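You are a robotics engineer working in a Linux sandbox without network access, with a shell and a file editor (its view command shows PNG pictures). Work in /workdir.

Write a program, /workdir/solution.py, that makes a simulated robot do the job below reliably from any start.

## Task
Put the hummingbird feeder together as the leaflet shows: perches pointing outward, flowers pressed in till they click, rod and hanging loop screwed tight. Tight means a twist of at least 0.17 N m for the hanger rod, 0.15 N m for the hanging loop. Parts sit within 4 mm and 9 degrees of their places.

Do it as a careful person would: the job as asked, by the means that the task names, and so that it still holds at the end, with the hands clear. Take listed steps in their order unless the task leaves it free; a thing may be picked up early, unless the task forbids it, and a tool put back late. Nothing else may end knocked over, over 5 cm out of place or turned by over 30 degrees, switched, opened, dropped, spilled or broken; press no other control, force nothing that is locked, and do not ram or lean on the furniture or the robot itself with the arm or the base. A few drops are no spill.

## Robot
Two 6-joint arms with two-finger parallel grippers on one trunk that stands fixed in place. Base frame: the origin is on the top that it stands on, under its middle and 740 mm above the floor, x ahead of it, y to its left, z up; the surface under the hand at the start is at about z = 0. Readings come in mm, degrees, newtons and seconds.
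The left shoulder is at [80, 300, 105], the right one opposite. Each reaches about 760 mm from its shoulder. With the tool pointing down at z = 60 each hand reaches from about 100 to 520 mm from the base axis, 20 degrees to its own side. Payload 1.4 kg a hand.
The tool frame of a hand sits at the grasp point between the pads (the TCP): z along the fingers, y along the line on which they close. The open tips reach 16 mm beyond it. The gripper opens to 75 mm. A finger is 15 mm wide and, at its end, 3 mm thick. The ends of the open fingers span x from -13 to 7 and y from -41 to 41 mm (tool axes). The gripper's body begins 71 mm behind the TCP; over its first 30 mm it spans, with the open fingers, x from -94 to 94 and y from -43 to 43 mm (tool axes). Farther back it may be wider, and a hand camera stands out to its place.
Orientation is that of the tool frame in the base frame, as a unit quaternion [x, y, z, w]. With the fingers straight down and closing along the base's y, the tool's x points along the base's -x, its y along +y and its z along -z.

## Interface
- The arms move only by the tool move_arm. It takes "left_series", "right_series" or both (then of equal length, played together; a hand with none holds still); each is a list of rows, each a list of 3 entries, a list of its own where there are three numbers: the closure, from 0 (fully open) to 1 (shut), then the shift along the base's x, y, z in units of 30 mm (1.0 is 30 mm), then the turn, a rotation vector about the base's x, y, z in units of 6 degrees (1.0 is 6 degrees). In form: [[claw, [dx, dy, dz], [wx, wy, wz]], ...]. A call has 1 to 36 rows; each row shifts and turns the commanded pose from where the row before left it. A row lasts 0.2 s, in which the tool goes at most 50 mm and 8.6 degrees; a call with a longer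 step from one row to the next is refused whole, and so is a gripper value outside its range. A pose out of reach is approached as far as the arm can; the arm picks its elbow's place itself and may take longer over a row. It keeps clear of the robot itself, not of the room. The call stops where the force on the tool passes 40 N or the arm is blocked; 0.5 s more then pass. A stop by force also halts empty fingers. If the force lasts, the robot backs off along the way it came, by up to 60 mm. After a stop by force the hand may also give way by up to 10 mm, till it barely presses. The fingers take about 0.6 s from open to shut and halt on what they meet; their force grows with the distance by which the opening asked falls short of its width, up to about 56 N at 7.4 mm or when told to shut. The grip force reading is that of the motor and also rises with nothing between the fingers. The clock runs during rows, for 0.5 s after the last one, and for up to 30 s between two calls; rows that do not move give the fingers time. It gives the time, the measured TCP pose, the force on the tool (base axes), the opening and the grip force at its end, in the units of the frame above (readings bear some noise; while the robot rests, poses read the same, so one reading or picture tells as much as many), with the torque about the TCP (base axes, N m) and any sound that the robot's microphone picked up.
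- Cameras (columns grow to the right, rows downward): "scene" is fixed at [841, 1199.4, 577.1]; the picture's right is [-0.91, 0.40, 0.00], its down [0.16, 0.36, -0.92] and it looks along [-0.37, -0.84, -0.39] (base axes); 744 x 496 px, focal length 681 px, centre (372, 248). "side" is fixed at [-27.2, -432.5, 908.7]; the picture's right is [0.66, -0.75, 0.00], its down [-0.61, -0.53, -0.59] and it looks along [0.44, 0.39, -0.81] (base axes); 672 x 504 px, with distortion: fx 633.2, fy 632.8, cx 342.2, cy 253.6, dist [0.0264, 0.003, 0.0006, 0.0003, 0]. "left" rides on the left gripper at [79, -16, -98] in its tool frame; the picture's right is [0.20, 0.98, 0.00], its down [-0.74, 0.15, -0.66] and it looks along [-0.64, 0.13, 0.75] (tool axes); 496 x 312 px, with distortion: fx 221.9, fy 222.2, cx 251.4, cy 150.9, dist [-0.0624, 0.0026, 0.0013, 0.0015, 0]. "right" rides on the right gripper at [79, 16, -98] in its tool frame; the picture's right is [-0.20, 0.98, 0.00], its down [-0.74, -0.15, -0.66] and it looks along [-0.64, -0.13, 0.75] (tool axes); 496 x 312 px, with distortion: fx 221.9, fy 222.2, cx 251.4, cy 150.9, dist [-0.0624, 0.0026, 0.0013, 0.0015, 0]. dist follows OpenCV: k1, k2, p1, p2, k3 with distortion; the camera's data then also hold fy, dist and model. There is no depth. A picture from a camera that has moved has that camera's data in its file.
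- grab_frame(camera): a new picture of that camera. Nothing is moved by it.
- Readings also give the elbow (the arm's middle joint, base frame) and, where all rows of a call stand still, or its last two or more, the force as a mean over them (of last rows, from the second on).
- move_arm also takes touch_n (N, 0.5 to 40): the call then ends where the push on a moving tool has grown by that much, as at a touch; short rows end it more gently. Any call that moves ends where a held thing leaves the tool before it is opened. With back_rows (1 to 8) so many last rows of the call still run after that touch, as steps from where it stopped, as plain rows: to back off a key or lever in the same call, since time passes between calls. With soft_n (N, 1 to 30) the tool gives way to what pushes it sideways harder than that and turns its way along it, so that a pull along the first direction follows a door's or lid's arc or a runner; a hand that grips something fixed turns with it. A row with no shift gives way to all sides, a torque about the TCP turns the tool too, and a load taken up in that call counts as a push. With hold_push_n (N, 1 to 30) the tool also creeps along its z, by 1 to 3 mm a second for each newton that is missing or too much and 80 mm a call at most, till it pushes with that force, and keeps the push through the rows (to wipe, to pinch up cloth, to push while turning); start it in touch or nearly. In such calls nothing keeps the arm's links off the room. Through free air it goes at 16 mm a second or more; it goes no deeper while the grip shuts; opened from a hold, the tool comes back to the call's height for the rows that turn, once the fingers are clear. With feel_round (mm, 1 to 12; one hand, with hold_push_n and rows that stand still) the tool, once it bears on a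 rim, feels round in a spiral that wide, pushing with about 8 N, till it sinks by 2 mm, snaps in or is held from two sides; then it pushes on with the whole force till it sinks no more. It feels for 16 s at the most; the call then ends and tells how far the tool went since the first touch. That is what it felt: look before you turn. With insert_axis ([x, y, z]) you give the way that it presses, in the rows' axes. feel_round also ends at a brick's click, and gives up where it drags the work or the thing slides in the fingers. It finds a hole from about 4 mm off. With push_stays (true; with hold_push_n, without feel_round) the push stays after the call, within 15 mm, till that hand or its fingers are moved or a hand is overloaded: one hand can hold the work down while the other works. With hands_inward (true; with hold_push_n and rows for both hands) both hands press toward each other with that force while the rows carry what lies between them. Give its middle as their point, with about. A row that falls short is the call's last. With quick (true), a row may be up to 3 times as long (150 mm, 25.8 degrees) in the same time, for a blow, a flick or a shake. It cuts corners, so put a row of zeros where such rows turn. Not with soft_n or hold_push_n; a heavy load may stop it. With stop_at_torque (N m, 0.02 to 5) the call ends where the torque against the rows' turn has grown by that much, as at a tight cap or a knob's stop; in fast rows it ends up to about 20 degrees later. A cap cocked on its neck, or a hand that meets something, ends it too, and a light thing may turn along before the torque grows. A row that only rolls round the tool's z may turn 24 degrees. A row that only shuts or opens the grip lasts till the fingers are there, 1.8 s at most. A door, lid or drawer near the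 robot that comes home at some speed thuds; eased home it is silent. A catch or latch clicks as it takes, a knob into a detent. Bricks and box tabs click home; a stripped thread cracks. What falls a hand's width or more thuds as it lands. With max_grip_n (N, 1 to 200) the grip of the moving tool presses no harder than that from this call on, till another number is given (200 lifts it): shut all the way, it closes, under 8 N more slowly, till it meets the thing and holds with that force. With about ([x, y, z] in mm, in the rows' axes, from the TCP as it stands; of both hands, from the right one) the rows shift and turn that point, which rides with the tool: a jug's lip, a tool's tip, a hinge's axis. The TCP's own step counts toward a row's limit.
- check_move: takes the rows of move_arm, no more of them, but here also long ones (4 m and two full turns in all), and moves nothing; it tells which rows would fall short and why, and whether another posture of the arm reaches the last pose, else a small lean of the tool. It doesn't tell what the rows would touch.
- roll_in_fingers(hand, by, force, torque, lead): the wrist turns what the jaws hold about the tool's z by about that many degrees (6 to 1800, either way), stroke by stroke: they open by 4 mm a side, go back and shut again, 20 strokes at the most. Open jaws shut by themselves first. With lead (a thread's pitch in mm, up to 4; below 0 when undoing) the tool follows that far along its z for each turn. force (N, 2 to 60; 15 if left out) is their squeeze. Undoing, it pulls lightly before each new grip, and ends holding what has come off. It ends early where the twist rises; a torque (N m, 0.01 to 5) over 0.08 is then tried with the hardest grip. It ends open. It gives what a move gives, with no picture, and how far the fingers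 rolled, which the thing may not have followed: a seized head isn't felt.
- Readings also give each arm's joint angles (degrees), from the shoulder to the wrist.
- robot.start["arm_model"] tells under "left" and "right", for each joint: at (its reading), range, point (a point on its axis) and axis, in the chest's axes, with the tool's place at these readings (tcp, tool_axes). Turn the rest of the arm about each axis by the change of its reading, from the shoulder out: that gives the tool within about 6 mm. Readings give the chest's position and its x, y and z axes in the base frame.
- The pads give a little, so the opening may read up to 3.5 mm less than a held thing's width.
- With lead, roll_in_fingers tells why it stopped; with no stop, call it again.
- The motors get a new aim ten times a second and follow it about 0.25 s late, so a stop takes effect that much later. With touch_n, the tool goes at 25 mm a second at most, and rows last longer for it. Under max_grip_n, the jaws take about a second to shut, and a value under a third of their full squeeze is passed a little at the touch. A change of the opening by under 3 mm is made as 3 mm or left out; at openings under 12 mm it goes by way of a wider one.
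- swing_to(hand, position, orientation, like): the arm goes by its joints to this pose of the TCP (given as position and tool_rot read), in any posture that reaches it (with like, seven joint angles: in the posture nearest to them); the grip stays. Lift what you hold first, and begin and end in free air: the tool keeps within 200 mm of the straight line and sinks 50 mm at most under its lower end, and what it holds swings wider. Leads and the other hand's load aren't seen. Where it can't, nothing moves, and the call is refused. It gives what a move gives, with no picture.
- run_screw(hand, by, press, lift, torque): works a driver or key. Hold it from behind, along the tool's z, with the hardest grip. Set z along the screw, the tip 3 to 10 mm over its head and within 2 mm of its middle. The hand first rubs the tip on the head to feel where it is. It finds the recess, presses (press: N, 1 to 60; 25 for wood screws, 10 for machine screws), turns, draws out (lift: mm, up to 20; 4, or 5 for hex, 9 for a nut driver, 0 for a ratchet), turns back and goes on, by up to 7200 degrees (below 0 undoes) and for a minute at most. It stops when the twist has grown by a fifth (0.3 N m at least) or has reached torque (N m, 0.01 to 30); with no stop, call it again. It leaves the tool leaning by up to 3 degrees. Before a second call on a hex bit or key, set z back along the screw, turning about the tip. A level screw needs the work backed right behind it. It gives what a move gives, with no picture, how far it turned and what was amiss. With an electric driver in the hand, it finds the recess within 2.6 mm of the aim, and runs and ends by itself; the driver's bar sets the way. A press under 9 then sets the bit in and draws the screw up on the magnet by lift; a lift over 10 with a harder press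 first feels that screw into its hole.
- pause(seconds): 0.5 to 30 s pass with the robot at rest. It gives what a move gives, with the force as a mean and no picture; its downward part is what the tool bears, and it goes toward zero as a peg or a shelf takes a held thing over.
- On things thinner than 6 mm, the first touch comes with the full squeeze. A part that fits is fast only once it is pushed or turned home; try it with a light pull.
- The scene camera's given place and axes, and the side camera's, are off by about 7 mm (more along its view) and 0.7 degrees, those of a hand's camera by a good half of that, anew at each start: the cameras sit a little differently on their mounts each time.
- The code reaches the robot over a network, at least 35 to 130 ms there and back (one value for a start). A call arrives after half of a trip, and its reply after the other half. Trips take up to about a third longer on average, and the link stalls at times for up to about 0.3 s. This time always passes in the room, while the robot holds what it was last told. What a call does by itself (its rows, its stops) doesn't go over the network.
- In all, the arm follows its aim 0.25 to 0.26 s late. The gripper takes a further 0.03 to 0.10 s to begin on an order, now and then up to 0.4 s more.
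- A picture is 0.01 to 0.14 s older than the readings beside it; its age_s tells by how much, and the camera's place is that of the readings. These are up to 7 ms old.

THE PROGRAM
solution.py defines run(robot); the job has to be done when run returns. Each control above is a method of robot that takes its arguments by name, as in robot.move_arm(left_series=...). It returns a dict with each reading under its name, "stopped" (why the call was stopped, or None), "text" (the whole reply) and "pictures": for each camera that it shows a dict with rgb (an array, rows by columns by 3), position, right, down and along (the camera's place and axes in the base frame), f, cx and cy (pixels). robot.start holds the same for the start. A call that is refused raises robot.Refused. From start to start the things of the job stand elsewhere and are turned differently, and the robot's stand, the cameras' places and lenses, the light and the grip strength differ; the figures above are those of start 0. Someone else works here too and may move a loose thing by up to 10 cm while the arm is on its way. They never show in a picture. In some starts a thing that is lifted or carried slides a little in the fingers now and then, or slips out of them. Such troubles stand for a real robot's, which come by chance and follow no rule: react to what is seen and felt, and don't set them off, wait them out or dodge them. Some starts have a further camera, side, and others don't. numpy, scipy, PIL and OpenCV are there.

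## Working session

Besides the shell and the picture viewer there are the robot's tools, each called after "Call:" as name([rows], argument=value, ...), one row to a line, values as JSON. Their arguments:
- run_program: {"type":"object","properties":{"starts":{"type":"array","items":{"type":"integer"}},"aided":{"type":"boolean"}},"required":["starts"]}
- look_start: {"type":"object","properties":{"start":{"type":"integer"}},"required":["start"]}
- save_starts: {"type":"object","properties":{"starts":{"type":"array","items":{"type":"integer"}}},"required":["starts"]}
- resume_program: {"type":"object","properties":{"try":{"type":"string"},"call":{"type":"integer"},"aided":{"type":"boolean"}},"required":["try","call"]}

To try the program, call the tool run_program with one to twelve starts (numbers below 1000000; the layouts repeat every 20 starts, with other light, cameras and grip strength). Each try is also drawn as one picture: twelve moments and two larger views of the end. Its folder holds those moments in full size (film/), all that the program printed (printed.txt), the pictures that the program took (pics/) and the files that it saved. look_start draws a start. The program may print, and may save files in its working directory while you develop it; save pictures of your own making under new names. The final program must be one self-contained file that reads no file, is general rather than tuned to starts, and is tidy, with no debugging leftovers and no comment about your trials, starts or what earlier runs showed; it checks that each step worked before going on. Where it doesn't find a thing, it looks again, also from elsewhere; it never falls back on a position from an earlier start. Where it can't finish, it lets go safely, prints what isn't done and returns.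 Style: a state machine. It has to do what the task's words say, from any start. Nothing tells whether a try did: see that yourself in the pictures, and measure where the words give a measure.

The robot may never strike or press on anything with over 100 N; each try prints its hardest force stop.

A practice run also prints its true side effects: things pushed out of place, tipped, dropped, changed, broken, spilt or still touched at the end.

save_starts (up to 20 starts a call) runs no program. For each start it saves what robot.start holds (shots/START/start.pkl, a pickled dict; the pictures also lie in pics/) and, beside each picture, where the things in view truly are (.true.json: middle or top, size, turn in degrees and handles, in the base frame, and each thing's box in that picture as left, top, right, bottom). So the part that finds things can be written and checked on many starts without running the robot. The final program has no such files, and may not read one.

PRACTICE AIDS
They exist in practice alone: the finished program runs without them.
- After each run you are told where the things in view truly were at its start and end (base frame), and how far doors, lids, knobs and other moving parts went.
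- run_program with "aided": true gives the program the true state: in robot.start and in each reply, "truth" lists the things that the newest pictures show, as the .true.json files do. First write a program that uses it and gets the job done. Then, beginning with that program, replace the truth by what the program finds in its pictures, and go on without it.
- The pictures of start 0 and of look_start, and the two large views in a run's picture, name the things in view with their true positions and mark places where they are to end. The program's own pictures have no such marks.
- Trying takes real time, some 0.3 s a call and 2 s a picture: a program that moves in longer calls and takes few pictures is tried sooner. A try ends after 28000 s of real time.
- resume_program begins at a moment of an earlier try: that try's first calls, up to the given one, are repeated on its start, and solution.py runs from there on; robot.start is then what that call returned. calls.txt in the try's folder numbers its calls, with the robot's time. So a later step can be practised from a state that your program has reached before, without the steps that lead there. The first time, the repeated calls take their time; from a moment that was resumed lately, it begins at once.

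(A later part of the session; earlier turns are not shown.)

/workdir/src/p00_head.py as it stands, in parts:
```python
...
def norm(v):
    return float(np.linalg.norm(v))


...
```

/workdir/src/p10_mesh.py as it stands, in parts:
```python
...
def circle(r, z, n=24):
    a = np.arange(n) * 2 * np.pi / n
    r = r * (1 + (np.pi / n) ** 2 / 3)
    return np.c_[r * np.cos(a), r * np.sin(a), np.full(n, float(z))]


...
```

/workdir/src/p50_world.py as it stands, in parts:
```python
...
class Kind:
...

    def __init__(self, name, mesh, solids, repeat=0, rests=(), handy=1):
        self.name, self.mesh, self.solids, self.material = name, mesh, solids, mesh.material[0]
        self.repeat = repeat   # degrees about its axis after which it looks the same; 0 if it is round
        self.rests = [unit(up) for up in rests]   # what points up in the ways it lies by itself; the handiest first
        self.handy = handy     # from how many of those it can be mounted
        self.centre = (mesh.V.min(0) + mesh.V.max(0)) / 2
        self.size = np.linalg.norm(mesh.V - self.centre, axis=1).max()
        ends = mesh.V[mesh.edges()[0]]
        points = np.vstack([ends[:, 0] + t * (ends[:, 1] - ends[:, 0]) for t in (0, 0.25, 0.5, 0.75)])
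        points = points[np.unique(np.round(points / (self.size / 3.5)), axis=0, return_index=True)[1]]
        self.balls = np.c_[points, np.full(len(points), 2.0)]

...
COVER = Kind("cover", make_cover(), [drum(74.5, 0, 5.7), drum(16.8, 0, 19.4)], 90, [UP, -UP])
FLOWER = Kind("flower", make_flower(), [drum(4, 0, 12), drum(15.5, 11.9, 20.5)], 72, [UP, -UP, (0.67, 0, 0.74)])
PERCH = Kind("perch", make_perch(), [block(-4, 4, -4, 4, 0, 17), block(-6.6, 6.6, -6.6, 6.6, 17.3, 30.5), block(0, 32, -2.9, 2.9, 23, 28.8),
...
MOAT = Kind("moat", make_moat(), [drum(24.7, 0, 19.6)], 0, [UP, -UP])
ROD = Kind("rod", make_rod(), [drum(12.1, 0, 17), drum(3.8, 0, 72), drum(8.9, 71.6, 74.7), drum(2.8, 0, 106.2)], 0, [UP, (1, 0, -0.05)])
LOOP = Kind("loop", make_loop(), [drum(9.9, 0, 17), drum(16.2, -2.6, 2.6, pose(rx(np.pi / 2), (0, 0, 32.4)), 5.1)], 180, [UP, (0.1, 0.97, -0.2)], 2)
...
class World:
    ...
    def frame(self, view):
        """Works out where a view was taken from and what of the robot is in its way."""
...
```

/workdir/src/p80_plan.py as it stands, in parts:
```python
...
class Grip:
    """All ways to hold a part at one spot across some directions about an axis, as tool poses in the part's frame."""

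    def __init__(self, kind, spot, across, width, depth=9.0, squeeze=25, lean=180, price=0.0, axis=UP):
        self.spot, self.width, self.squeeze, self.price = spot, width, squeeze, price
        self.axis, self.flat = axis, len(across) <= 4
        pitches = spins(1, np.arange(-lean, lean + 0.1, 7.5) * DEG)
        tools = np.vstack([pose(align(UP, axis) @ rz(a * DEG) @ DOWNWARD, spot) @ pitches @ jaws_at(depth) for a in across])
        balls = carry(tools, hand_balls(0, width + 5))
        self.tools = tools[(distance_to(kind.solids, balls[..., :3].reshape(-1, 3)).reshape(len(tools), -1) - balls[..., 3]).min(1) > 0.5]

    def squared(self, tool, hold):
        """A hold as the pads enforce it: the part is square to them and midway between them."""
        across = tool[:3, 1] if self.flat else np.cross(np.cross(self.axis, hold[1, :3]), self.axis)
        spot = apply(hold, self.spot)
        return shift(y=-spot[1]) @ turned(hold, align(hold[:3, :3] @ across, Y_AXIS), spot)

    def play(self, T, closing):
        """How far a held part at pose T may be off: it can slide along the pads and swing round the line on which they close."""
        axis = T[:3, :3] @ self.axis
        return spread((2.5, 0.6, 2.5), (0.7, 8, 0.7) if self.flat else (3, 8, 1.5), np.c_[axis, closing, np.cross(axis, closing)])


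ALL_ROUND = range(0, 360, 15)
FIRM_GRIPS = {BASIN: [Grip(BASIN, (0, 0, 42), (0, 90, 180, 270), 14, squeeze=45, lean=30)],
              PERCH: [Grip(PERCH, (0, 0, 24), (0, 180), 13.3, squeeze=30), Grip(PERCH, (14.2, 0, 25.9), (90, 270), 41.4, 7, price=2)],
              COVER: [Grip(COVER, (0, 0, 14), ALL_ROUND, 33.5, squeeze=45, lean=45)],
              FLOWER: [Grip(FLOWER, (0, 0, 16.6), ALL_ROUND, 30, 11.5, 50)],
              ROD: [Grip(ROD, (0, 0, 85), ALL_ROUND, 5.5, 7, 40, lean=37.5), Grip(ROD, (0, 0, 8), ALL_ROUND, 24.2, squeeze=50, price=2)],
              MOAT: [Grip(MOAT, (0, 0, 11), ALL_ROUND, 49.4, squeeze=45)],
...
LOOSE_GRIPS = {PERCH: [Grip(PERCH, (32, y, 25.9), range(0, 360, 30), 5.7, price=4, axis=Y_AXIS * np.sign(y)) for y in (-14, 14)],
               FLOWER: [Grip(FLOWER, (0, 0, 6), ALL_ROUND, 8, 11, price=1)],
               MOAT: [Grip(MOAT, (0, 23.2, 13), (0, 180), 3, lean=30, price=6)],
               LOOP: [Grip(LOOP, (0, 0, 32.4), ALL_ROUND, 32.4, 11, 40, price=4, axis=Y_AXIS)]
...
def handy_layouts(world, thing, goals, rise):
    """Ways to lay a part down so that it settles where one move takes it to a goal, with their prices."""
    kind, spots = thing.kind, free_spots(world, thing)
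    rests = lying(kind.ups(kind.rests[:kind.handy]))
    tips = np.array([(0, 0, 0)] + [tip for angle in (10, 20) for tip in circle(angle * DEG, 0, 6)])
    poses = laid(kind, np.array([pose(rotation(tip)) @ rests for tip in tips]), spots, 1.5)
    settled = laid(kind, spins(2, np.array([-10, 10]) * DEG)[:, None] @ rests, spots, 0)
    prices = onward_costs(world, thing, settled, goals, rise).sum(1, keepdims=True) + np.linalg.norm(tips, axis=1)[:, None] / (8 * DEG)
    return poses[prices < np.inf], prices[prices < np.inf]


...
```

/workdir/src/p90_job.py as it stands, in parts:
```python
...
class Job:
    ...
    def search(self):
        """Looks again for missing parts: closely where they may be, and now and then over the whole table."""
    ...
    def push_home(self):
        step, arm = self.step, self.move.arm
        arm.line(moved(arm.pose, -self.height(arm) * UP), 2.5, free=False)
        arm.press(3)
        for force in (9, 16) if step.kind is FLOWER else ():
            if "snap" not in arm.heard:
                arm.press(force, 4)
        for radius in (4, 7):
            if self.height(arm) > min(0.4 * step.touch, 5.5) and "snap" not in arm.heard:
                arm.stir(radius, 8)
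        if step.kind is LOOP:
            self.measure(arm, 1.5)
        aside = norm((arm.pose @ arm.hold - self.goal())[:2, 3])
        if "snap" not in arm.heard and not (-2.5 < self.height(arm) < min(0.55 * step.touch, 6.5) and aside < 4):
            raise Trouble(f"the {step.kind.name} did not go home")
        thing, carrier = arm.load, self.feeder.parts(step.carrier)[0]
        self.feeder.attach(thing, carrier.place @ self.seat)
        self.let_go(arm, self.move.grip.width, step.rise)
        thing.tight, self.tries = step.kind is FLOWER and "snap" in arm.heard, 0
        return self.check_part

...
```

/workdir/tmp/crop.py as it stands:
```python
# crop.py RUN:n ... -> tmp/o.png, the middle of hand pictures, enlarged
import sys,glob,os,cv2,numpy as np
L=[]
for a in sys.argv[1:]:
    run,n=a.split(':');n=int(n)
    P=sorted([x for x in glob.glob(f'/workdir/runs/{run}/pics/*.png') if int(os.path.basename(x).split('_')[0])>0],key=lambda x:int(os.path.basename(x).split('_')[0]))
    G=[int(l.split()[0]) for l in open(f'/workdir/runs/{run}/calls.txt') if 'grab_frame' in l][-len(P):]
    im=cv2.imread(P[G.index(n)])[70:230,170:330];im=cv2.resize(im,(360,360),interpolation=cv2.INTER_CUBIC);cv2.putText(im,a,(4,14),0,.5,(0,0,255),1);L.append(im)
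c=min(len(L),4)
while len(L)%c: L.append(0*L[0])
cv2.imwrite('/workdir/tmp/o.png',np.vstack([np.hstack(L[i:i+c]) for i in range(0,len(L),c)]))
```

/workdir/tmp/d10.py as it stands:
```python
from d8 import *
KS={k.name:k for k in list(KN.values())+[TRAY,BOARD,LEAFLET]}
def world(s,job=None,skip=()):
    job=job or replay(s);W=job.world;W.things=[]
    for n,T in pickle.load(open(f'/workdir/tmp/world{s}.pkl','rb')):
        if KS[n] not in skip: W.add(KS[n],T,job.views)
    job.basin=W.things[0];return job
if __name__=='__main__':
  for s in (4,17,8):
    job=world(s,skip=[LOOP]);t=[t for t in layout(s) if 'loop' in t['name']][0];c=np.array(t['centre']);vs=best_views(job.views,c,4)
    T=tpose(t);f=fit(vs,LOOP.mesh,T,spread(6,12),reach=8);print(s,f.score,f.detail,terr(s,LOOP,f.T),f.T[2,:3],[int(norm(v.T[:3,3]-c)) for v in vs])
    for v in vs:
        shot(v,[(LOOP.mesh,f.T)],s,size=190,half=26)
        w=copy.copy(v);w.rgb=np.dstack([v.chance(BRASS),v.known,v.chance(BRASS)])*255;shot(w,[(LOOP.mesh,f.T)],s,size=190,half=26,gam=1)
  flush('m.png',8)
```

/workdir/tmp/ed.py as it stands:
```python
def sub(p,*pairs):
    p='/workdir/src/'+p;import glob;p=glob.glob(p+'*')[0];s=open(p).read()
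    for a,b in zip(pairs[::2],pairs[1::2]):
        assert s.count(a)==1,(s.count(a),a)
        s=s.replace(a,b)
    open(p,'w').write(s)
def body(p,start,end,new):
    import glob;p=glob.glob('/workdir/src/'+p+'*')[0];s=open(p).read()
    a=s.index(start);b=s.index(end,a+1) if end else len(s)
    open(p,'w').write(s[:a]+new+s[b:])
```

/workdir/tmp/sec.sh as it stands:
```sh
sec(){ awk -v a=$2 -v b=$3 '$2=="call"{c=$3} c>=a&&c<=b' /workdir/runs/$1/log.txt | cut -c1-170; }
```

View /workdir/tmp/o.png

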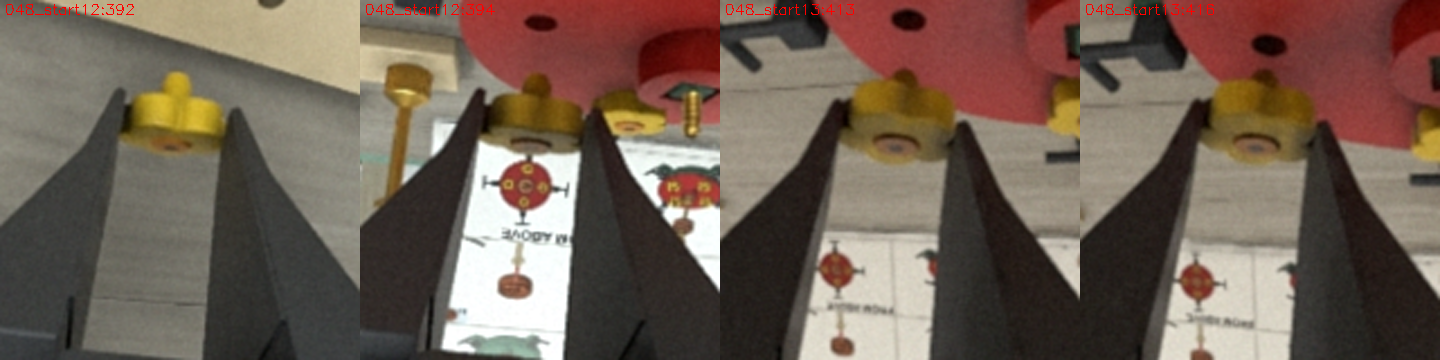

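```bash
cd /workdir && . tmp/sec.sh; sec 048_start14 185 240 | grep -v "fit asm\|press 0" | awk '/^search/{s=1} /^choose/{s=0} !(s&&/fit/)'; sec 048_start13 598 625 | grep -v "fit asm\|press 0" | awk '/^search/{s=1} /^choose/{s=0} !(s&&/fit/)'; python tmp/crop.py 048_start14:185 048_start14:188 048_start14:191 048_start14:200 2>&1 | tail -1; grep grab runs/048_start14/calls.txt | awk '$1>180&&$1<216{printf $1" "}'
```

```text
choose_part call 185 t 401
  plan perch [576. 440.   6.] [-0.62  0.04  0.79] left mount w 13.3 cost 4.3 tilts 30 7 to [285.  59.  12.]
approach call 185 t 401
   grip 75 -> 74.9 g 0.0
    fit perch v[188] s 0.98 seen 223 d [-0.8 -0.8 -1.1 -0.8  2.5  0.9]
grasp call 188 t 409
   grip 25 -> 24.7 g 0.0
   line err [-3.6  0.6 -0.3] F [-0.9  0.2  1.2] 
    fit perch v[191, 188] s 0.97 seen 448 d [-0.3  0.3 -1.6 -0.   0.9 -0.2]
   line err [ 4.2  2.7 10.7] F [ 0.6 -0.3  3.1] 
   nod to 20.9 at 30.5 F [-1.9 -0.4  2.2] 
   grip 0 -> 0.0 g 25.3
  TROUBLE the fingers did not close on the perch as they should
recover call 194 t 419
   grip 12 -> 12.2 g 0.1
choose_part call 200 t 428
  plan perch [580. 440.   5.] [-0.6   0.01  0.8 ] left mount w 13.3 cost 3.9 tilts 29 7 to [285.  59.  12.]
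approach call 200 t 428
   grip 75 -> 74.9 g 0.2
    fit perch v[203] s 0.17 seen 219 d [-1.2  1.  -0.7  3.1 -0.4 -7.7]
  TROUBLE the perch is not as it was seen
recover call 203 t 431
search call 207 t 436
take_stock call 214 t 453
  stock [] leads []
choose_part call 214 t 453
  plan perch [566. 457.  12.] [ 0.3  -0.92  0.26] left lay w 5.7 cost 34.8 tilts 22 56 to [347. -93.   4.]
approach call 214 t 453
   grip 75 -> 74.9 g 0.0
    fit perch v[217] s 0.98 seen 177 d [-0.2  0.2 -0.5  0.6  1.6 -0.5]
grasp call 217 t 460
   grip 18 -> 17.5 g 0.2
   line err [-1.2  0.4 -0.5] F [-0.4 -0.1  1.3] 
    fit perch v[220, 217] s 0.95 seen 388 d [-0.1 -0.2 -0.5  0.6 -0.6  0.2]
   line err [-0.1  1.7  1.2] F [5.1 0.7 0.4] 
   nod to 33.5 at 34.4 F [-3.2 -0.1  0.4] 
   grip 0 -> 4.9 g 25.7
   line err [0.4 1.6 9.3] F [-1.8 -0.  -1.3] 
    fit perch v[225] s 0.97 seen 165 d [-0.   0.7 -0.3 -0.1  0.1  0.8]
lay_down call 225 t 472
    fit perch v[227] s 0.96 seen 166 d [ 0.3  0.2 -0.1 -0.2  0.6 -0.3]
   line err [-0.   0.8 -0.7] F [-0.3 -0.   1.1] 
   nod to 0.0 at 1.3 F [-0.4  0.2  0.6] 
   grip 30 -> 30.0 g 0.0
  truth [345.0, -114.0, 12.0] -155.0 75 mine [ 336.4 -107.    13.1] 
search call 231 t 489
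take_stock call 238 t 508
  stock [] leads []
choose_part call 238 t 508
  plan perch [ 343. -114.   12.] [ 0.3  -0.92  0.25] right lay w 5.7 cost 15.1 tilts 38 48 to [334. -13.   3.]
approach call 238 t 508
   grip 75 -> 74.9 g 0.0
    fit perch v[241] s 0.98 seen 187 d [ 0.2 -0.   0.   0.1 -0.4  0.2]
choose_part call 598 t 1306
  plan loop [ 549. -476.    8.] [ 0.16  0.96 -0.21] right mount w 19.7 cost 6.9 tilts 42 59 to [189. -62. 153.]
approach call 598 t 1306
   grip 75 -> 73.8 g 0.0
    fit loop v[602] s 0.99 seen 269 d [-0.   0.3  0.8  1.2  1.2 -0.3]
grasp call 602 t 1320
   grip 32 -> 31.5 g 0.0
   line err [ 3.3 -2.6  1.3] F [-0.4  0.3  1.2] 
    fit loop v[605, 602] s 0.92 seen 675 d [-0.3 -1.8 -0.4 -2.  -0.1 -0.3]
   line err [ 4.6 -2.6  5.9] F [ 2.7 -0.9  0.7] 
   nod to 11.3 at 11.8 F [-4.8  0.6 -0.6] 
   grip 0 -> 18.6 g 33.9
   line err [-0.7 -0.9 -6.6] F [ 4.  -0.8 -0.5] 
    fit loop v[610] s 0.87 seen 416 d [-0.4  2.5 -0.5  3.3  0.3  0.6]
line_up call 610 t 1332
lay_down call 610 t 1332
  STOP stopped in row 27 (right hand): the held thing left the tool; the commanded pose is now the measured one
  TROUBLE the right arm was stopped: stopped in row 27 (right hand): the held thing left the tool; the commanded pose is now the measured one
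recover call 611 t 1339
   grip 12 -> 12.0 g 0.1
search call 617 t 1347
take_stock call 624 t 1363
  stock [] leads []
choose_part call 624 t 1363
  plan loop [ 394. -422.    7.] [ 0.06  0.97 -0.23] right mount w 19.7 cost 7.5 tilts 43 59 to [189. -62. 153.]
approach call 624 t 1363
   grip 75 -> 75.0 g 0.0
    fit loop v[627] s 0.99 seen 254 d [ 0.5  2.1  1.9  0.7  1.6 -0.3]
ValueError: 200 is not in list
185 188 191 203 209 212 214 
```

```bash
cd /workdir && cat > tmp/s3.py <<'PY'
import re,glob,sys,numpy as np
np.set_printoptions(precision=1,suppress=True,linewidth=200)
R=[]
for d in sum([glob.glob('/workdir/runs/%s_*/log.txt'%r) for r in sys.argv[1:]],[]):
    st=None
    for l in open(d):
        w=l.split()
        if not w: continue
        if w[0]=='plan':
            c=np.array(re.search(r'\[(.*?)\]',l)[1].split(),float);side=1 if 'left' in l else -1;name=w[1];r=np.hypot(c[0]-60,c[1]-300*side)
        if len(w)>2 and w[1]=='call': st=w[0];k=0;call=w[2]
        if st=='grasp' and w[0]=='line':
            k+=1
            if k==2: e=np.array(re.search(r'\[(.*?)\]',l)[1].split(),float);u=np.array([c[0]-60,c[1]-300*side])/r;R.append((r,e[:2]@u,e[1]*u[0]-e[0]*u[1],e[2],name,d.split('/')[-2],call))
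R.sort()
A=np.array([r[:4] for r in R])
for lo,hi in ((0,250),(250,330),(330,400),(400,460),(460,700)):
    a=A[(A[:,0]>=lo)&(A[:,0]<hi)];print(lo,hi,len(a),'mean',a[:,1:].mean(0),'sd',a[:,1:].std(0),'max',np.abs(a[:,1:]).max(0))
for r in R:
    if np.hypot(r[1],r[2])>3.5 or abs(r[3])>5: print(np.array(r[:4]),*r[4:])
PY
python tmp/s3.py 044 048
```

```text
0 250 41 mean [-0.4  0.   0.1] sd [1.2 0.8 0.9] max [3.7 2.5 2.5]
250 330 29 mean [-0.3  0.3  0.3] sd [1.4 0.9 1. ] max [3.7 2.1 1.9]
330 400 43 mean [0.  0.4 0.7] sd [1.2 1.1 0.8] max [6.  5.6 2.8]
400 460 43 mean [-0.2  0.1  1. ] sd [1.3 0.8 1.7] max [4.  2.3 5.5]
460 700 30 mean [0.5 0.5 1.5] sd [1.7 1.1 2.4] max [ 5.2  4.1 10.7]
[157.8  -3.7   0.6   0.3] cover 048_start2 257
[261.2   3.5   0.3   0.8] moat 048_start17 585
[293.2  -3.7   1.5   0.5] loop 048_start2 615
[381.9  -6.    5.6  -0.2] moat 048_start8 705
[404.1  -3.9   1.1   1.3] flower 048_start8 379
[417.3   1.7  -1.2   5.5] loop 048_start14 766
[430.7  -4.   -0.1  -1.5] moat 048_start2 583
[467.9   0.6   4.1  -1.5] flower 048_start12 346
[519.7   5.2  -0.9   5.9] loop 048_start13 602
[534.7   4.8   1.5  10.7] perch 048_start14 188
```

```bash
cd /workdir && python - <<'PY'
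import sys;sys.path.insert(0,'tmp')
from ed import *
sub('p80',
'''    """All ways to hold a part at one spot across some directions about an axis, as tool poses in the part's frame."""

    def __init__(self, kind, spot, across, width, depth=9.0, squeeze=25, lean=180, price=0.0, axis=UP):''',
'''    """All ways to hold a part at one spot across some directions about an axis, as tool poses in the part's frame.

    The hand leans from that axis by an angle between two leans; a positive one lifts its camera."""

    def __init__(self, kind, spot, across, width, depth=9.0, squeeze=25, leans=(-180, 180), price=0.0, axis=UP):''',
'np.arange(-lean, lean + 0.1, 7.5)','np.arange(leans[0], leans[1] + 0.1, 7.5)',
'14, squeeze=45, lean=30)','14, squeeze=45, leans=(-30, 30))',
'33.5, squeeze=45, lean=45)','33.5, squeeze=45, leans=(-45, 45))',
'FLOWER: [Grip(FLOWER, (0, 0, 16.6), ALL_ROUND, 30, 11.5, 50)],','FLOWER: [Grip(FLOWER, (0, 0, 16.6), ALL_ROUND, 30, 11.5, 50, leans=(-22.5, 60))],',
'Grip(ROD, (0, 0, 85), ALL_ROUND, 5.5, 7, 40, lean=37.5)','Grip(ROD, (0, 0, 89), ALL_ROUND, 5.5, 7, 40, leans=(-37.5, 37.5))',
'FLOWER: [Grip(FLOWER, (0, 0, 6), ALL_ROUND, 8, 11, price=1)],','FLOWER: [Grip(FLOWER, (0, 0, 16.6), ALL_ROUND, 30, 11.5, 50), Grip(FLOWER, (0, 0, 6), ALL_ROUND, 8, 11, price=1)],',
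'3, lean=30, price=6)','3, leans=(-30, 30), price=6)',
'''    tips = np.array([(0, 0, 0)] + [tip for angle in (10, 20) for tip in circle(angle * DEG, 0, 6)])''',
'''    tips = np.array([(0, 0, 0)] + [tip for share in (0.5, 1) for tip in circle(share * kind.steady * DEG, 0, 6)])''',
'np.linalg.norm(tips, axis=1)[:, None] / (8 * DEG)','2.5 * np.linalg.norm(tips, axis=1)[:, None] / (kind.steady * DEG)')
sub('p50','repeat=0, rests=(), handy=1):','repeat=0, rests=(), handy=1, steady=20):',
'''        self.handy = handy     # from how many of those it can be mounted
''','''        self.handy = handy     # from how many of those it can be mounted
        self.steady = steady   # degrees by which it may be tipped out of those and still fall back
''',
'72, [UP, -UP, (0.67, 0, 0.74)])','72, [UP, -UP, (0.67, 0, 0.74)], steady=6)',
'0, [UP, (1, 0, -0.05)])','0, [UP, (1, 0, -0.05)], steady=10)')
sub('p90','and aside < 4)','and aside < 6.5)')
PY
grep -n "lean=" src/p*.py; cat tmp/k14.py | head -40
```

```text
from d10 import *
def settle(kind,T):
    up=max(kind.ups(kind.rests),key=lambda u:u@T[2,:3])
    T=turned(T,align(T[:3,:3]@up,UP),apply(T,kind.centre));T[2,3]-=apply(T,kind.mesh.V)[:,2].min();return T
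def tilt(T): return int(np.arccos(-T[2,2])/DEG)
if __name__=='__main__':
  for s in map(int,sys.argv[1:]):
    job=Job(Mock(s));job.views=[];job=world(s,job,skip=[LOOP] if s in(4,17) else []);W=job.world;B=job.basin;t=time.time()
    if s in(4,17): W.add(LOOP,tpose([t for t in layout(s) if 'loop' in t['name']][0]),[])
    S,P=basin_sites(W,B);m=plan_move(W,B,S,P);F=Feeder(W,B);F.move_to(m.goal);out=[];n=0
    while (step:=F.next_step()) and n<7:
        G=F.goals(step);m=min((plan_move(W,th,G,rise=step.rise) for th in F.loose(step.kind)),key=lambda m:m.cost)
        if m.cost<np.inf:
            out.append('%s%s%d:%.0f'%(step.kind.name[0],m.arm.name[0].upper(),FIRM_GRIPS[step.kind].index(m.grip),m.cost));F.attach(m.thing,inv(F.T)@m.goal)
            if step.thread:
                m.thing.place=m.thing.place@shift(z=-step.thread.travel);F.move_to(F.T)
                K=plan_strokes(W,np.r_[F.T[:2,3],step.thread.height],9,step.thread.opening)
                out.append('[%s]'%' '.join('%s%d'%(a.name[0],max([(k.first-k.last)/DEG for k in K if k.arm is a]+[0])) for a in W.arms))
            continue
        n+=1;m=min((plan_move(W,th,*or_dropped(*handy_layouts(W,th,G,step.rise)),firm=False) for th in F.loose(step.kind)),key=lambda m:m.cost)
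        if m.cost==np.inf: m=min((plan_move(W,th,*or_dropped(*turned_layouts(W,th)),firm=False) for th in F.loose(step.kind)),key=lambda m:m.cost)
        if m.cost==np.inf: out.append('STUCK %s %s'%(step.kind.name,[(th.centre.round(),th.T[2,:3]) for th in F.loose(step.kind)]));break
        a=angle_between(m.thing.T[2,:3],step.kind.rests[0])/DEG;b=angle_between(m.goal[2,:3],step.kind.rests[0])/DEG
        m.thing.T=settle(step.kind,m.goal);out.append('(%s%s %d>%d>%d:%.0f)'%(step.kind.name[0],m.arm.name[0].upper(),a,b,angle_between(m.thing.T[2,:3],step.kind.rests[0])/DEG,m.cost)+'w%d'%m.grip.width)
    print(s,F.T[:2,3].round(),'%.0fs'%(time.time()-t),*out,flush=True)
```

Call:
run_program(starts=[3,4,5,7,9,10], aided=true)

```text
start 3: the program ran to its end; ended at 1619 s after 794 calls; force stops 0; side effects: none; picture: runs/049_start3/film.png
truly, at the start (base frame, mm): feeder basin middle [417.0, -127.0, 34.0], turned 173.0 degrees; feeder cover middle [297.0, -401.0, 10.0], turned 176.0 degrees; bird perch middle [156.0, 252.0, 6.0], turned -139.0 degrees; bird perch middle [172.0, 192.0, 6.0], turned 65.0 degrees; bird perch middle [333.0, 72.0, 14.0], turned -18.0 degrees; bird perch middle [224.0, -67.0, 6.0], turned 135.0 degrees; ant moat middle [529.0, -478.0, 10.0], turned 34.0 degrees; feeding flower middle [475.0, 303.0, 11.0], turned -72.0 degrees; feeding flower middle [465.0, 161.0, 11.0], turned 39.0 degrees; feeding flower middle [463.0, 59.0, 11.0], turned 14.0 degrees; feeding flower middle [217.0, 37.0, 11.0], turned -5.0 degrees; hanger rod middle [470.0, -310.0, 66.0], turned -90.0 degrees; hanging loop middle [248.0, -168.0, 8.0], turned -12.0 degrees; leaflet middle [669.0, -3.0, 133.0], turned -94.0 degrees
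truly, at the end (base frame, mm): feeder basin middle [340.0, -39.0, 34.0], turned 128.0 degrees; feeder cover middle [340.0, -39.0, 44.0], turned -142.0 degrees; bird perch middle [403.0, -118.0, 24.0], turned -52.0 degrees; bird perch middle [420.0, 23.0, 24.0], turned 38.0 degrees; bird perch middle [262.0, -101.0, 24.0], turned -142.0 degrees; bird perch middle [278.0, 40.0, 24.0], turned 128.0 degrees; ant moat middle [341.0, -39.0, 139.0], turned 94.0 degrees; feeding flower middle [309.0, 0.0, 40.0], turned -79.0 degrees; feeding flower middle [379.0, -8.0, 40.0], turned 23.0 degrees; feeding flower middle [371.0, -78.0, 40.0], turned 8.0 degrees; feeding flower middle [300.0, -70.0, 40.0], turned -8.0 degrees; hanger rod middle [340.0, -39.0, 107.0], turned -97.0 degrees; hanging loop middle [341.0, -39.0, 174.0], turned 59.0 degrees
perch 1 is on
perch 2 is on
perch 3 is on
approach: the perch is not as it was seen
perch 4 is on
cover 1 is on
flower 1 is on
flower 2 is on
flower 3 is on
flower 4 is on
rod 1 is on
tighten: the rod is not tight yet
rod is tight, at about 0.31 N m
moat 1 is on
loop 1 is on
loop is tight, at about 0.36 N m
the feeder is together

start 4: the program ran to its end; ended at 1984 s after 911 calls; force stops 0; side effects: none; picture: runs/049_start4/film.png
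truly, at the start (base frame, mm): feeder basin middle [324.0, -87.0, 34.0], turned 7.0 degrees; feeder cover middle [202.0, -304.0, 10.0], turned 90.0 degrees; bird perch middle [503.0, 67.0, 6.0], turned -151.0 degrees; bird perch middle [264.0, 358.0, 6.0], turned 180.0 degrees; bird perch middle [490.0, -7.0, 6.0], turned 98.0 degrees; bird perch middle [299.0, 132.0, 6.0], turned -35.0 degrees; ant moat middle [505.0, -196.0, 10.0], turned -24.0 degrees; feeding flower middle [525.0, 198.0, 11.0], turned 73.0 degrees; feeding flower middle [482.0, 150.0, 10.0], turned 69.0 degrees; feeding flower middle [503.0, 277.0, 11.0], turned 158.0 degrees; feeding flower middle [503.0, -122.0, 11.0], turned 173.0 degrees; hanger rod middle [470.0, -310.0, 66.0], turned -90.0 degrees; hanging loop middle [535.0, -457.0, 8.0], turned -141.0 degrees; leaflet middle [655.0, -160.0, 133.0], turned -91.0 degrees
truly, at the end (base frame, mm): feeder basin middle [257.0, -28.0, 34.0], turned 1.0 degrees; feeder cover middle [257.0, -28.0, 44.0], turned 90.0 degrees; bird perch middle [157.0, -30.0, 24.0], turned -179.0 degrees; bird perch middle [357.0, -26.0, 24.0], turned 1.0 degrees; bird perch middle [255.0, 73.0, 24.0], turned 91.0 degrees; bird perch middle [259.0, -128.0, 24.0], turned -89.0 degrees; ant moat middle [257.0, -28.0, 139.0], turned 2.0 degrees; feeding flower middle [207.0, -27.0, 40.0], turned 58.0 degrees; feeding flower middle [307.0, -28.0, 40.0], turned -1.0 degrees; feeding flower middle [257.0, 22.0, 40.0], turned 145.0 degrees; feeding flower middle [256.0, -78.0, 40.0], turned 159.0 degrees; hanger rod middle [257.0, -28.0, 107.0], turned -81.0 degrees; hanging loop middle [257.0, -27.0, 174.0], turned 33.0 degrees
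approach: the basin is not as it was seen
perch 1 is on
perch 2 is on
perch 3 is on
perch 4 is on
cover 1 is on
flower 1 is on
flower 2 is on
approach: the flower is not as it was seen
flower 3 is on
flower 4 is on
rod 1 is on
rod is tight, at about 0.33 N m
moat 1 is on
loop 1 is on
loop is tight, at about 0.36 N m
the feeder is together

start 5: the program ran to its end; ended at 1781 s after 841 calls; force stops 0; side effects: none; picture: runs/049_start5/film.png
truly, at the start (base frame, mm): feeder basin middle [413.0, 41.0, 34.0], turned -87.0 degrees; feeder cover middle [196.0, -75.0, 10.0], turned 156.0 degrees; bird perch middle [173.0, 216.0, 6.0], turned -86.0 degrees; bird perch middle [487.0, 278.0, 6.0], turned 153.0 degrees; bird perch middle [255.0, 100.0, 6.0], turned 28.0 degrees; bird perch middle [304.0, 228.0, 15.0], turned 17.0 degrees; ant moat middle [429.0, -136.0, 10.0], turned -144.0 degrees; feeding flower middle [231.0, 169.0, 11.0], turned 93.0 degrees; feeding flower middle [434.0, 438.0, 11.0], turned 146.0 degrees; feeding flower middle [278.0, 337.0, 11.0], turned 141.0 degrees; feeding flower middle [275.0, 401.0, 11.0], turned 22.0 degrees; hanger rod middle [470.0, -210.0, 66.0], turned -90.0 degrees; hanging loop middle [402.0, -362.0, 8.0], turned 140.0 degrees; leaflet middle [668.0, 95.0, 133.0], turned -95.0 degrees
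truly, at the end (base frame, mm): feeder basin middle [329.0, 8.0, 34.0], turned -103.0 degrees; feeder cover middle [328.0, 8.0, 44.0], turned 167.0 degrees; bird perch middle [307.0, -89.0, 24.0], turned -103.0 degrees; bird perch middle [231.0, 30.0, 24.0], turned 167.0 degrees; bird perch middle [426.0, -14.0, 24.0], turned -13.0 degrees; bird perch middle [351.0, 106.0, 24.0], turned 77.0 degrees; ant moat middle [329.0, 8.0, 139.0], turned -152.0 degrees; feeding flower middle [317.0, -41.0, 40.0], turned 89.0 degrees; feeding flower middle [377.0, -3.0, 40.0], turned 116.0 degrees; feeding flower middle [279.0, 19.0, 40.0], turned 130.0 degrees; feeding flower middle [339.0, 57.0, 40.0], turned 16.0 degrees; hanger rod middle [329.0, 8.0, 107.0], turned -103.0 degrees; hanging loop middle [329.0, 9.0, 174.0], turned 75.0 degrees
perch 1 is on
perch 2 is on
perch 3 is on
perch 4 is on
cover 1 is on
flower 1 is on
flower 2 is on
flower 3 is on
flower 4 is on
rod 1 is on
rod is tight, at about 0.32 N m
moat 1 is on
loop 1 is on
loop is tight, at about 0.36 N m
the feeder is together

start 7: the program ran to its end; ended at 1581 s after 732 calls; force stops 0; side effects: none; picture: runs/049_start7/film.png
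truly, at the start (base frame, mm): feeder basin middle [229.0, 106.0, 34.0], turned -77.0 degrees; feeder cover middle [242.0, -192.0, 10.0], turned -103.0 degrees; bird perch middle [197.0, 482.0, 6.0], turned -45.0 degrees; bird perch middle [305.0, 435.0, 14.0], turned 36.0 degrees; bird perch middle [199.0, 349.0, 6.0], turned -47.0 degrees; bird perch middle [532.0, 353.0, 6.0], turned 47.0 degrees; ant moat middle [519.0, -274.0, 10.0], turned 115.0 degrees; feeding flower middle [513.0, 491.0, 11.0], turned -102.0 degrees; feeding flower middle [363.0, 538.0, 11.0], turned 62.0 degrees; feeding flower middle [385.0, 159.0, 11.0], turned 6.0 degrees; feeding flower middle [496.0, 239.0, 11.0], turned 144.0 degrees; hanger rod middle [470.0, -110.0, 66.0], turned -90.0 degrees; hanging loop middle [425.0, -279.0, 8.0], turned 1.0 degrees; leaflet middle [644.0, 66.0, 133.0], turned -90.0 degrees
truly, at the end (base frame, mm): feeder basin middle [247.0, 21.0, 34.0], turned -49.0 degrees; feeder cover middle [247.0, 20.0, 44.0], turned -49.0 degrees; bird perch middle [314.0, -54.0, 24.0], turned -49.0 degrees; bird perch middle [181.0, 96.0, 24.0], turned 131.0 degrees; bird perch middle [172.0, -45.0, 24.0], turned -139.0 degrees; bird perch middle [322.0, 88.0, 24.0], turned 41.0 degrees; ant moat middle [247.0, 21.0, 139.0], turned 148.0 degrees; feeding flower middle [280.0, -17.0, 40.0], turned -135.0 degrees; feeding flower middle [285.0, 53.0, 40.0], turned 38.0 degrees; feeding flower middle [214.0, 58.0, 40.0], turned -4.0 degrees; feeding flower middle [210.0, -12.0, 40.0], turned 140.0 degrees; hanger rod middle [247.0, 21.0, 107.0], turned -93.0 degrees; hanging loop middle [248.0, 22.0, 174.0], turned 44.0 degrees
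perch 1 is on
perch 2 is on
perch 3 is on
perch 4 is on
cover 1 is on
flower 1 is on
flower 2 is on
flower 3 is on
flower 4 is on
rod 1 is on
rod is tight, at about 0.44 N m
moat 1 is on
loop 1 is on
loop is tight, at about 0.36 N m
the feeder is together

start 9: the program ran to its end; ended at 1896 s after 960 calls; force stops 0; side effects: none; picture: runs/049_start9/film.png
truly, at the start (base frame, mm): feeder basin middle [377.0, 90.0, 34.0], turned 89.0 degrees; feeder cover middle [173.0, -69.0, 10.0], turned -95.0 degrees; bird perch middle [373.0, 220.0, 6.0], turned -90.0 degrees; bird perch middle [504.0, 294.0, 6.0], turned 101.0 degrees; bird perch middle [249.0, 360.0, 6.0], turned 50.0 degrees; bird perch middle [416.0, 610.0, 6.0], turned -6.0 degrees; ant moat middle [436.0, -209.0, 19.0], turned 89.0 degrees; feeding flower middle [266.0, 508.0, 11.0], turned 95.0 degrees; feeding flower middle [511.0, 481.0, 11.0], turned 64.0 degrees; feeding flower middle [513.0, 408.0, 11.0], turned -173.0 degrees; feeding flower middle [308.0, 237.0, 11.0], turned -174.0 degrees; hanger rod middle [470.0, -110.0, 66.0], turned -90.0 degrees; hanging loop middle [518.0, -240.0, 8.0], turned -114.0 degrees
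truly, at the end (base frame, mm): feeder basin middle [326.0, 18.0, 34.0], turned 73.0 degrees; feeder cover middle [326.0, 18.0, 44.0], turned -106.0 degrees; bird perch middle [298.0, -78.0, 24.0], turned -107.0 degrees; bird perch middle [422.0, -10.0, 24.0], turned -17.0 degrees; bird perch middle [354.0, 114.0, 24.0], turned 73.0 degrees; bird perch middle [230.0, 46.0, 24.0], turned 163.0 degrees; ant moat middle [326.0, 18.0, 139.0], turned 9.0 degrees; feeding flower middle [277.0, 32.0, 40.0], turned 72.0 degrees; feeding flower middle [312.0, -30.0, 40.0], turned 12.0 degrees; feeding flower middle [339.0, 66.0, 40.0], turned -175.0 degrees; feeding flower middle [374.0, 5.0, 40.0], turned -128.0 degrees; hanger rod middle [326.0, 18.0, 107.0], turned -100.0 degrees; hanging loop middle [326.0, 18.0, 174.0], turned 33.0 degrees
perch 1 is on
perch 2 is on
perch 3 is on
perch 4 is on
cover 1 is on
approach: the flower is not as it was seen
flower 1 is on
flower 2 is on
flower 3 is on
flower 4 is on
rod 1 is on
rod is tight, at about 0.28 N m
moat 1 is on
loop 1 is on
loop is tight, at about 0.36 N m
the feeder is together

start 10: the program ran to its end; ended at 1495 s after 718 calls; force stops 0; side effects: none; picture: runs/049_start10/film.png
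truly, at the start (base frame, mm): feeder basin middle [400.0, 0.0, 34.0], turned -90.0 degrees; feeder cover middle [266.0, -252.0, 10.0], turned -28.0 degrees; bird perch middle [424.0, 482.0, 6.0], turned -80.0 degrees; bird perch middle [298.0, 140.0, 6.0], turned -153.0 degrees; bird perch middle [148.0, 24.0, 6.0], turned 132.0 degrees; bird perch middle [235.0, -107.0, 6.0], turned 165.0 degrees; ant moat middle [540.0, -313.0, 10.0], turned -147.0 degrees; feeding flower middle [435.0, 421.0, 10.0], turned 77.0 degrees; feeding flower middle [477.0, 146.0, 11.0], turned 59.0 degrees; feeding flower middle [500.0, 214.0, 11.0], turned 106.0 degrees; feeding flower middle [527.0, 53.0, 11.0], turned 16.0 degrees; hanger rod middle [470.0, -210.0, 66.0], turned -90.0 degrees; hanging loop middle [421.0, -408.0, 8.0], turned 174.0 degrees; leaflet middle [672.0, -31.0, 133.0], turned -90.0 degrees
truly, at the end (base frame, mm): feeder basin middle [270.0, 7.0, 34.0], turned -61.0 degrees; feeder cover middle [270.0, 8.0, 44.0], turned 30.0 degrees; bird perch middle [320.0, -80.0, 24.0], turned -61.0 degrees; bird perch middle [358.0, 56.0, 24.0], turned 29.0 degrees; bird perch middle [183.0, -42.0, 24.0], turned -151.0 degrees; bird perch middle [221.0, 95.0, 24.0], turned 119.0 degrees; ant moat middle [270.0, 7.0, 139.0], turned -104.0 degrees; feeding flower middle [295.0, -35.0, 40.0], turned -2.0 degrees; feeding flower middle [245.0, 51.0, 40.0], turned 60.0 degrees; feeding flower middle [314.0, 33.0, 40.0], turned 98.0 degrees; feeding flower middle [227.0, -17.0, 40.0], turned 16.0 degrees; hanger rod middle [270.0, 7.0, 107.0], turned -80.0 degrees; hanging loop middle [270.0, 7.0, 174.0], turned -164.0 degrees
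perch 1 is on
perch 2 is on
perch 3 is on
perch 4 is on
cover 1 is on
flower 1 is on
flower 2 is on
flower 3 is on
flower 4 is on
rod 1 is on
rod is tight, at about 0.50 N m
moat 1 is on
loop 1 is on
loop is tight, at about 0.36 N m
the feeder is together
```

```bash
cd /workdir && python tmp/brief.py 049_start3 049_start4 049_start5 049_start7 049_start9 049_start10 | grep -v "^[0-9]* [a-z]* [lr] mount [^!]*L[Wh]*\[[-0-9.]*\] p3=[-0-9.]*\( <snap>\| p[0-9]*=[-0-9.]*\)*$" | cut -c1-330
```

```text
== 049_start3

69 basin r lay w14 c9.9 t14/14:
143 perch l lay w13.3 c4.5 t7/7: S
192 perch r lay w5.7 c17.7 t28/63: !!(the perch is not as it was seen @192) R S
207 perch l lay w5.7 c17.6 t43/38: S
332 flower l mount w30 c1.5 t15/14: Lh[5.3] p3=1.9 p9=1.7 p16=1.8h <snap> P10
394 rod r mount w5.5 c1.8 t22/22: Lhh[2.8] p3=-0.9 Tssssssssssssssssssssssssssssssssssssssssssss| 166:-0.05 161:0.02 132:0.17 !!(the rod is not tight yet @647) R T 165:-0.02 160:0.03 131:0.37 {rod-basin 136 loop-rod 84 basin 128}
707 loop r mount w19.7 c6.8 t40/59: LWhh[4.0] p3=0.3 Tsssssss| 86:-0.02 81:0.02| {rod-basin 135 loop-rod 156 basin 128} I end call 794 t 1619 cpu 53 wall 1731 mem 484
== 049_start4
 S S S
116 basin r lay w14 c3.0 t14/14: !!(the basin is not as it was seen @116) R FF
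130 basin r lay w14 c3.1 t14/14:
377 flower r mount w30 c1.9 t14/14: !!(the flower is not as it was seen @377) R S S S S
462 flower l lay w30 c7.7 t9/45: S
510 rod r mount w5.5 c1.7 t22/22: Lhh[1.2] p3=1.2 Tssssssssssssssssssssssssssssssss| -4:-0.07 -9:0.05 -36:0.39 {rod-basin 292 loop-rod 285 basin 2}
744 loop r mount w19.7 c7.0 t41/59: L S
769 loop r mount w19.7 c2.6 t22/22: LWhh[7.4]h[6.9]h[7.3]h[7.3] LWh[1.4] p3=0.7 Tsssssss| 80:-0.03 75:0.05| {rod-basin 278 loop-rod 114 basin 1} I end call 911 t 1984 cpu 102 wall 2008 mem 588
== 049_start5

71 basin l lay w14 c7.4 t14/14:
175 perch l lay w13.3 c38.5 t0/47: S
197 perch r lay w13.3 c38.3 t0/47: S
220 perch r lay w13.3 c38.0 t30/33: S
244 perch l lay w5.7 c17.4 t36/65: S
346 flower l mount w30 c1.3 t7/7: Lhhh[3.6] p3=2.5 p9=1.9 p16=1.8h <snap> P10
441 rod r mount w5.5 c1.8 t22/22: Lh[0.8] p3=1.5 Tssssssssssssssssssssssssssssssssssssssssssss| -25:-0.01 -30:0.01 -59:0.38 {rod-basin 15 loop-rod 227 basin -102}
727 loop r lay w19.7 c14.8 t4/9: S
751 loop l mount w19.7 c7.2 t41/59: LWh[4.1] p3=3.0 Tsssssss| -55:-0.07 -60:0.05| {rod-basin 0 loop-rod 178 basin -103} I end call 841 t 1781 cpu 60 wall 1903 mem 485
== 049_start7

71 basin l lay w14 c2.7 t7/7:
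149 perch l lay w13.3 c4.6 t15/14: S
193 perch l lay w5.7 c16.3 t49/34: S
348 flower l mount w30 c1.6 t14/15: Lh[4.0] p3=2.6 p9=2.3 p16=1.9h <snap> P10
385 rod r mount w5.5 c1.7 t22/22: Lhh[2.8] p3=1.3 Tsssssssssssssssssssssssssssss| 70:0.01 66:0.04 38:0.50 {rod-basin 329 loop-rod 80 basin -48}
577 moat r mount w49.4 c1.7 t22/22: LWh[31.0]h[30.7]h[28.6]~22.3 p3=1.1
623 loop r mount w19.7 c8.3 t41/60: LWhhh[2.2] p3=-0.6 Tsssssss| 90:-0.03 86:0.03| {rod-basin 316 loop-rod 137 basin -49} I end call 732 t 1580 cpu 51 wall 1669 mem 487
== 049_start9

71 basin l lay w14 c5.5 t14/14:
152 perch l mount w13.3 c3.8 t22/15: Lhh[15.7]hh[11.6] p3=0.3
195 perch l lay w13.3 c6.2 t15/14: S
271 flower l mount w30 c1.2 t7/7: !!(the flower is not as it was seen @271) R S
376 flower l lay w8 c42.3 t37/38: S
401 flower r lay w30 c9.5 t46/45: S
452 rod r mount w5.5 c2.1 t22/22: Lh[1.9] p3=-0.2 Tsssssssssssssssssssssssssssssssssssssssssssssssss| -30:-0.04 -34:0.02 -63:0.34 {rod-basin 200 loop-rod 332 basin 74}
788 loop r mount w19.7 c7.2 t40/59: L S
812 loop r mount w19.7 c3.5 t22/22: LWh[8.5]hh[7.3]hh[8.6]h[7.6] LWhh[0.0] p3=0.4 Tsssssss| 72:-0.05 67:0.02| {rod-basin 187 loop-rod 133 basin 73} I end call 960 t 1896 cpu 68 wall 2030 mem 485
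== 049_start10

69 basin l lay w14 c3.8 t15/15:
231 flower l mount w30 c1.4 t14/15: Lhh[8.7]~8.7hh[3.0] p3=0.7 p9=-0.4 <snap> p16=-0.9
297 flower l mount w30 c2.1 t22/22: Lhh[4.8] p3=3.0 p9=2.8 p16=2.6h <snap> P10
359 rod r mount w5.5 c1.7 t22/22: Lh[-0.6] p3=-0.3 Tssssssssssssssssssssssssssssssssssssssss| -15:-0.06 -19:0.08| {rod-basin 349 loop-rod 245 basin -60}
595 moat r mount w49.4 c1.8 t22/22: LWh[30.4]~21.3 p3=-0.7
623 loop r mount w19.7 c7.3 t42/60: LWh[3.2] p3=3.0 Tsssssss| 46:-0.03 42:0.06| {rod-basin 341 loop-rod 276 basin -61} I end call 718 t 1495 cpu 46 wall 1652 mem 484
```

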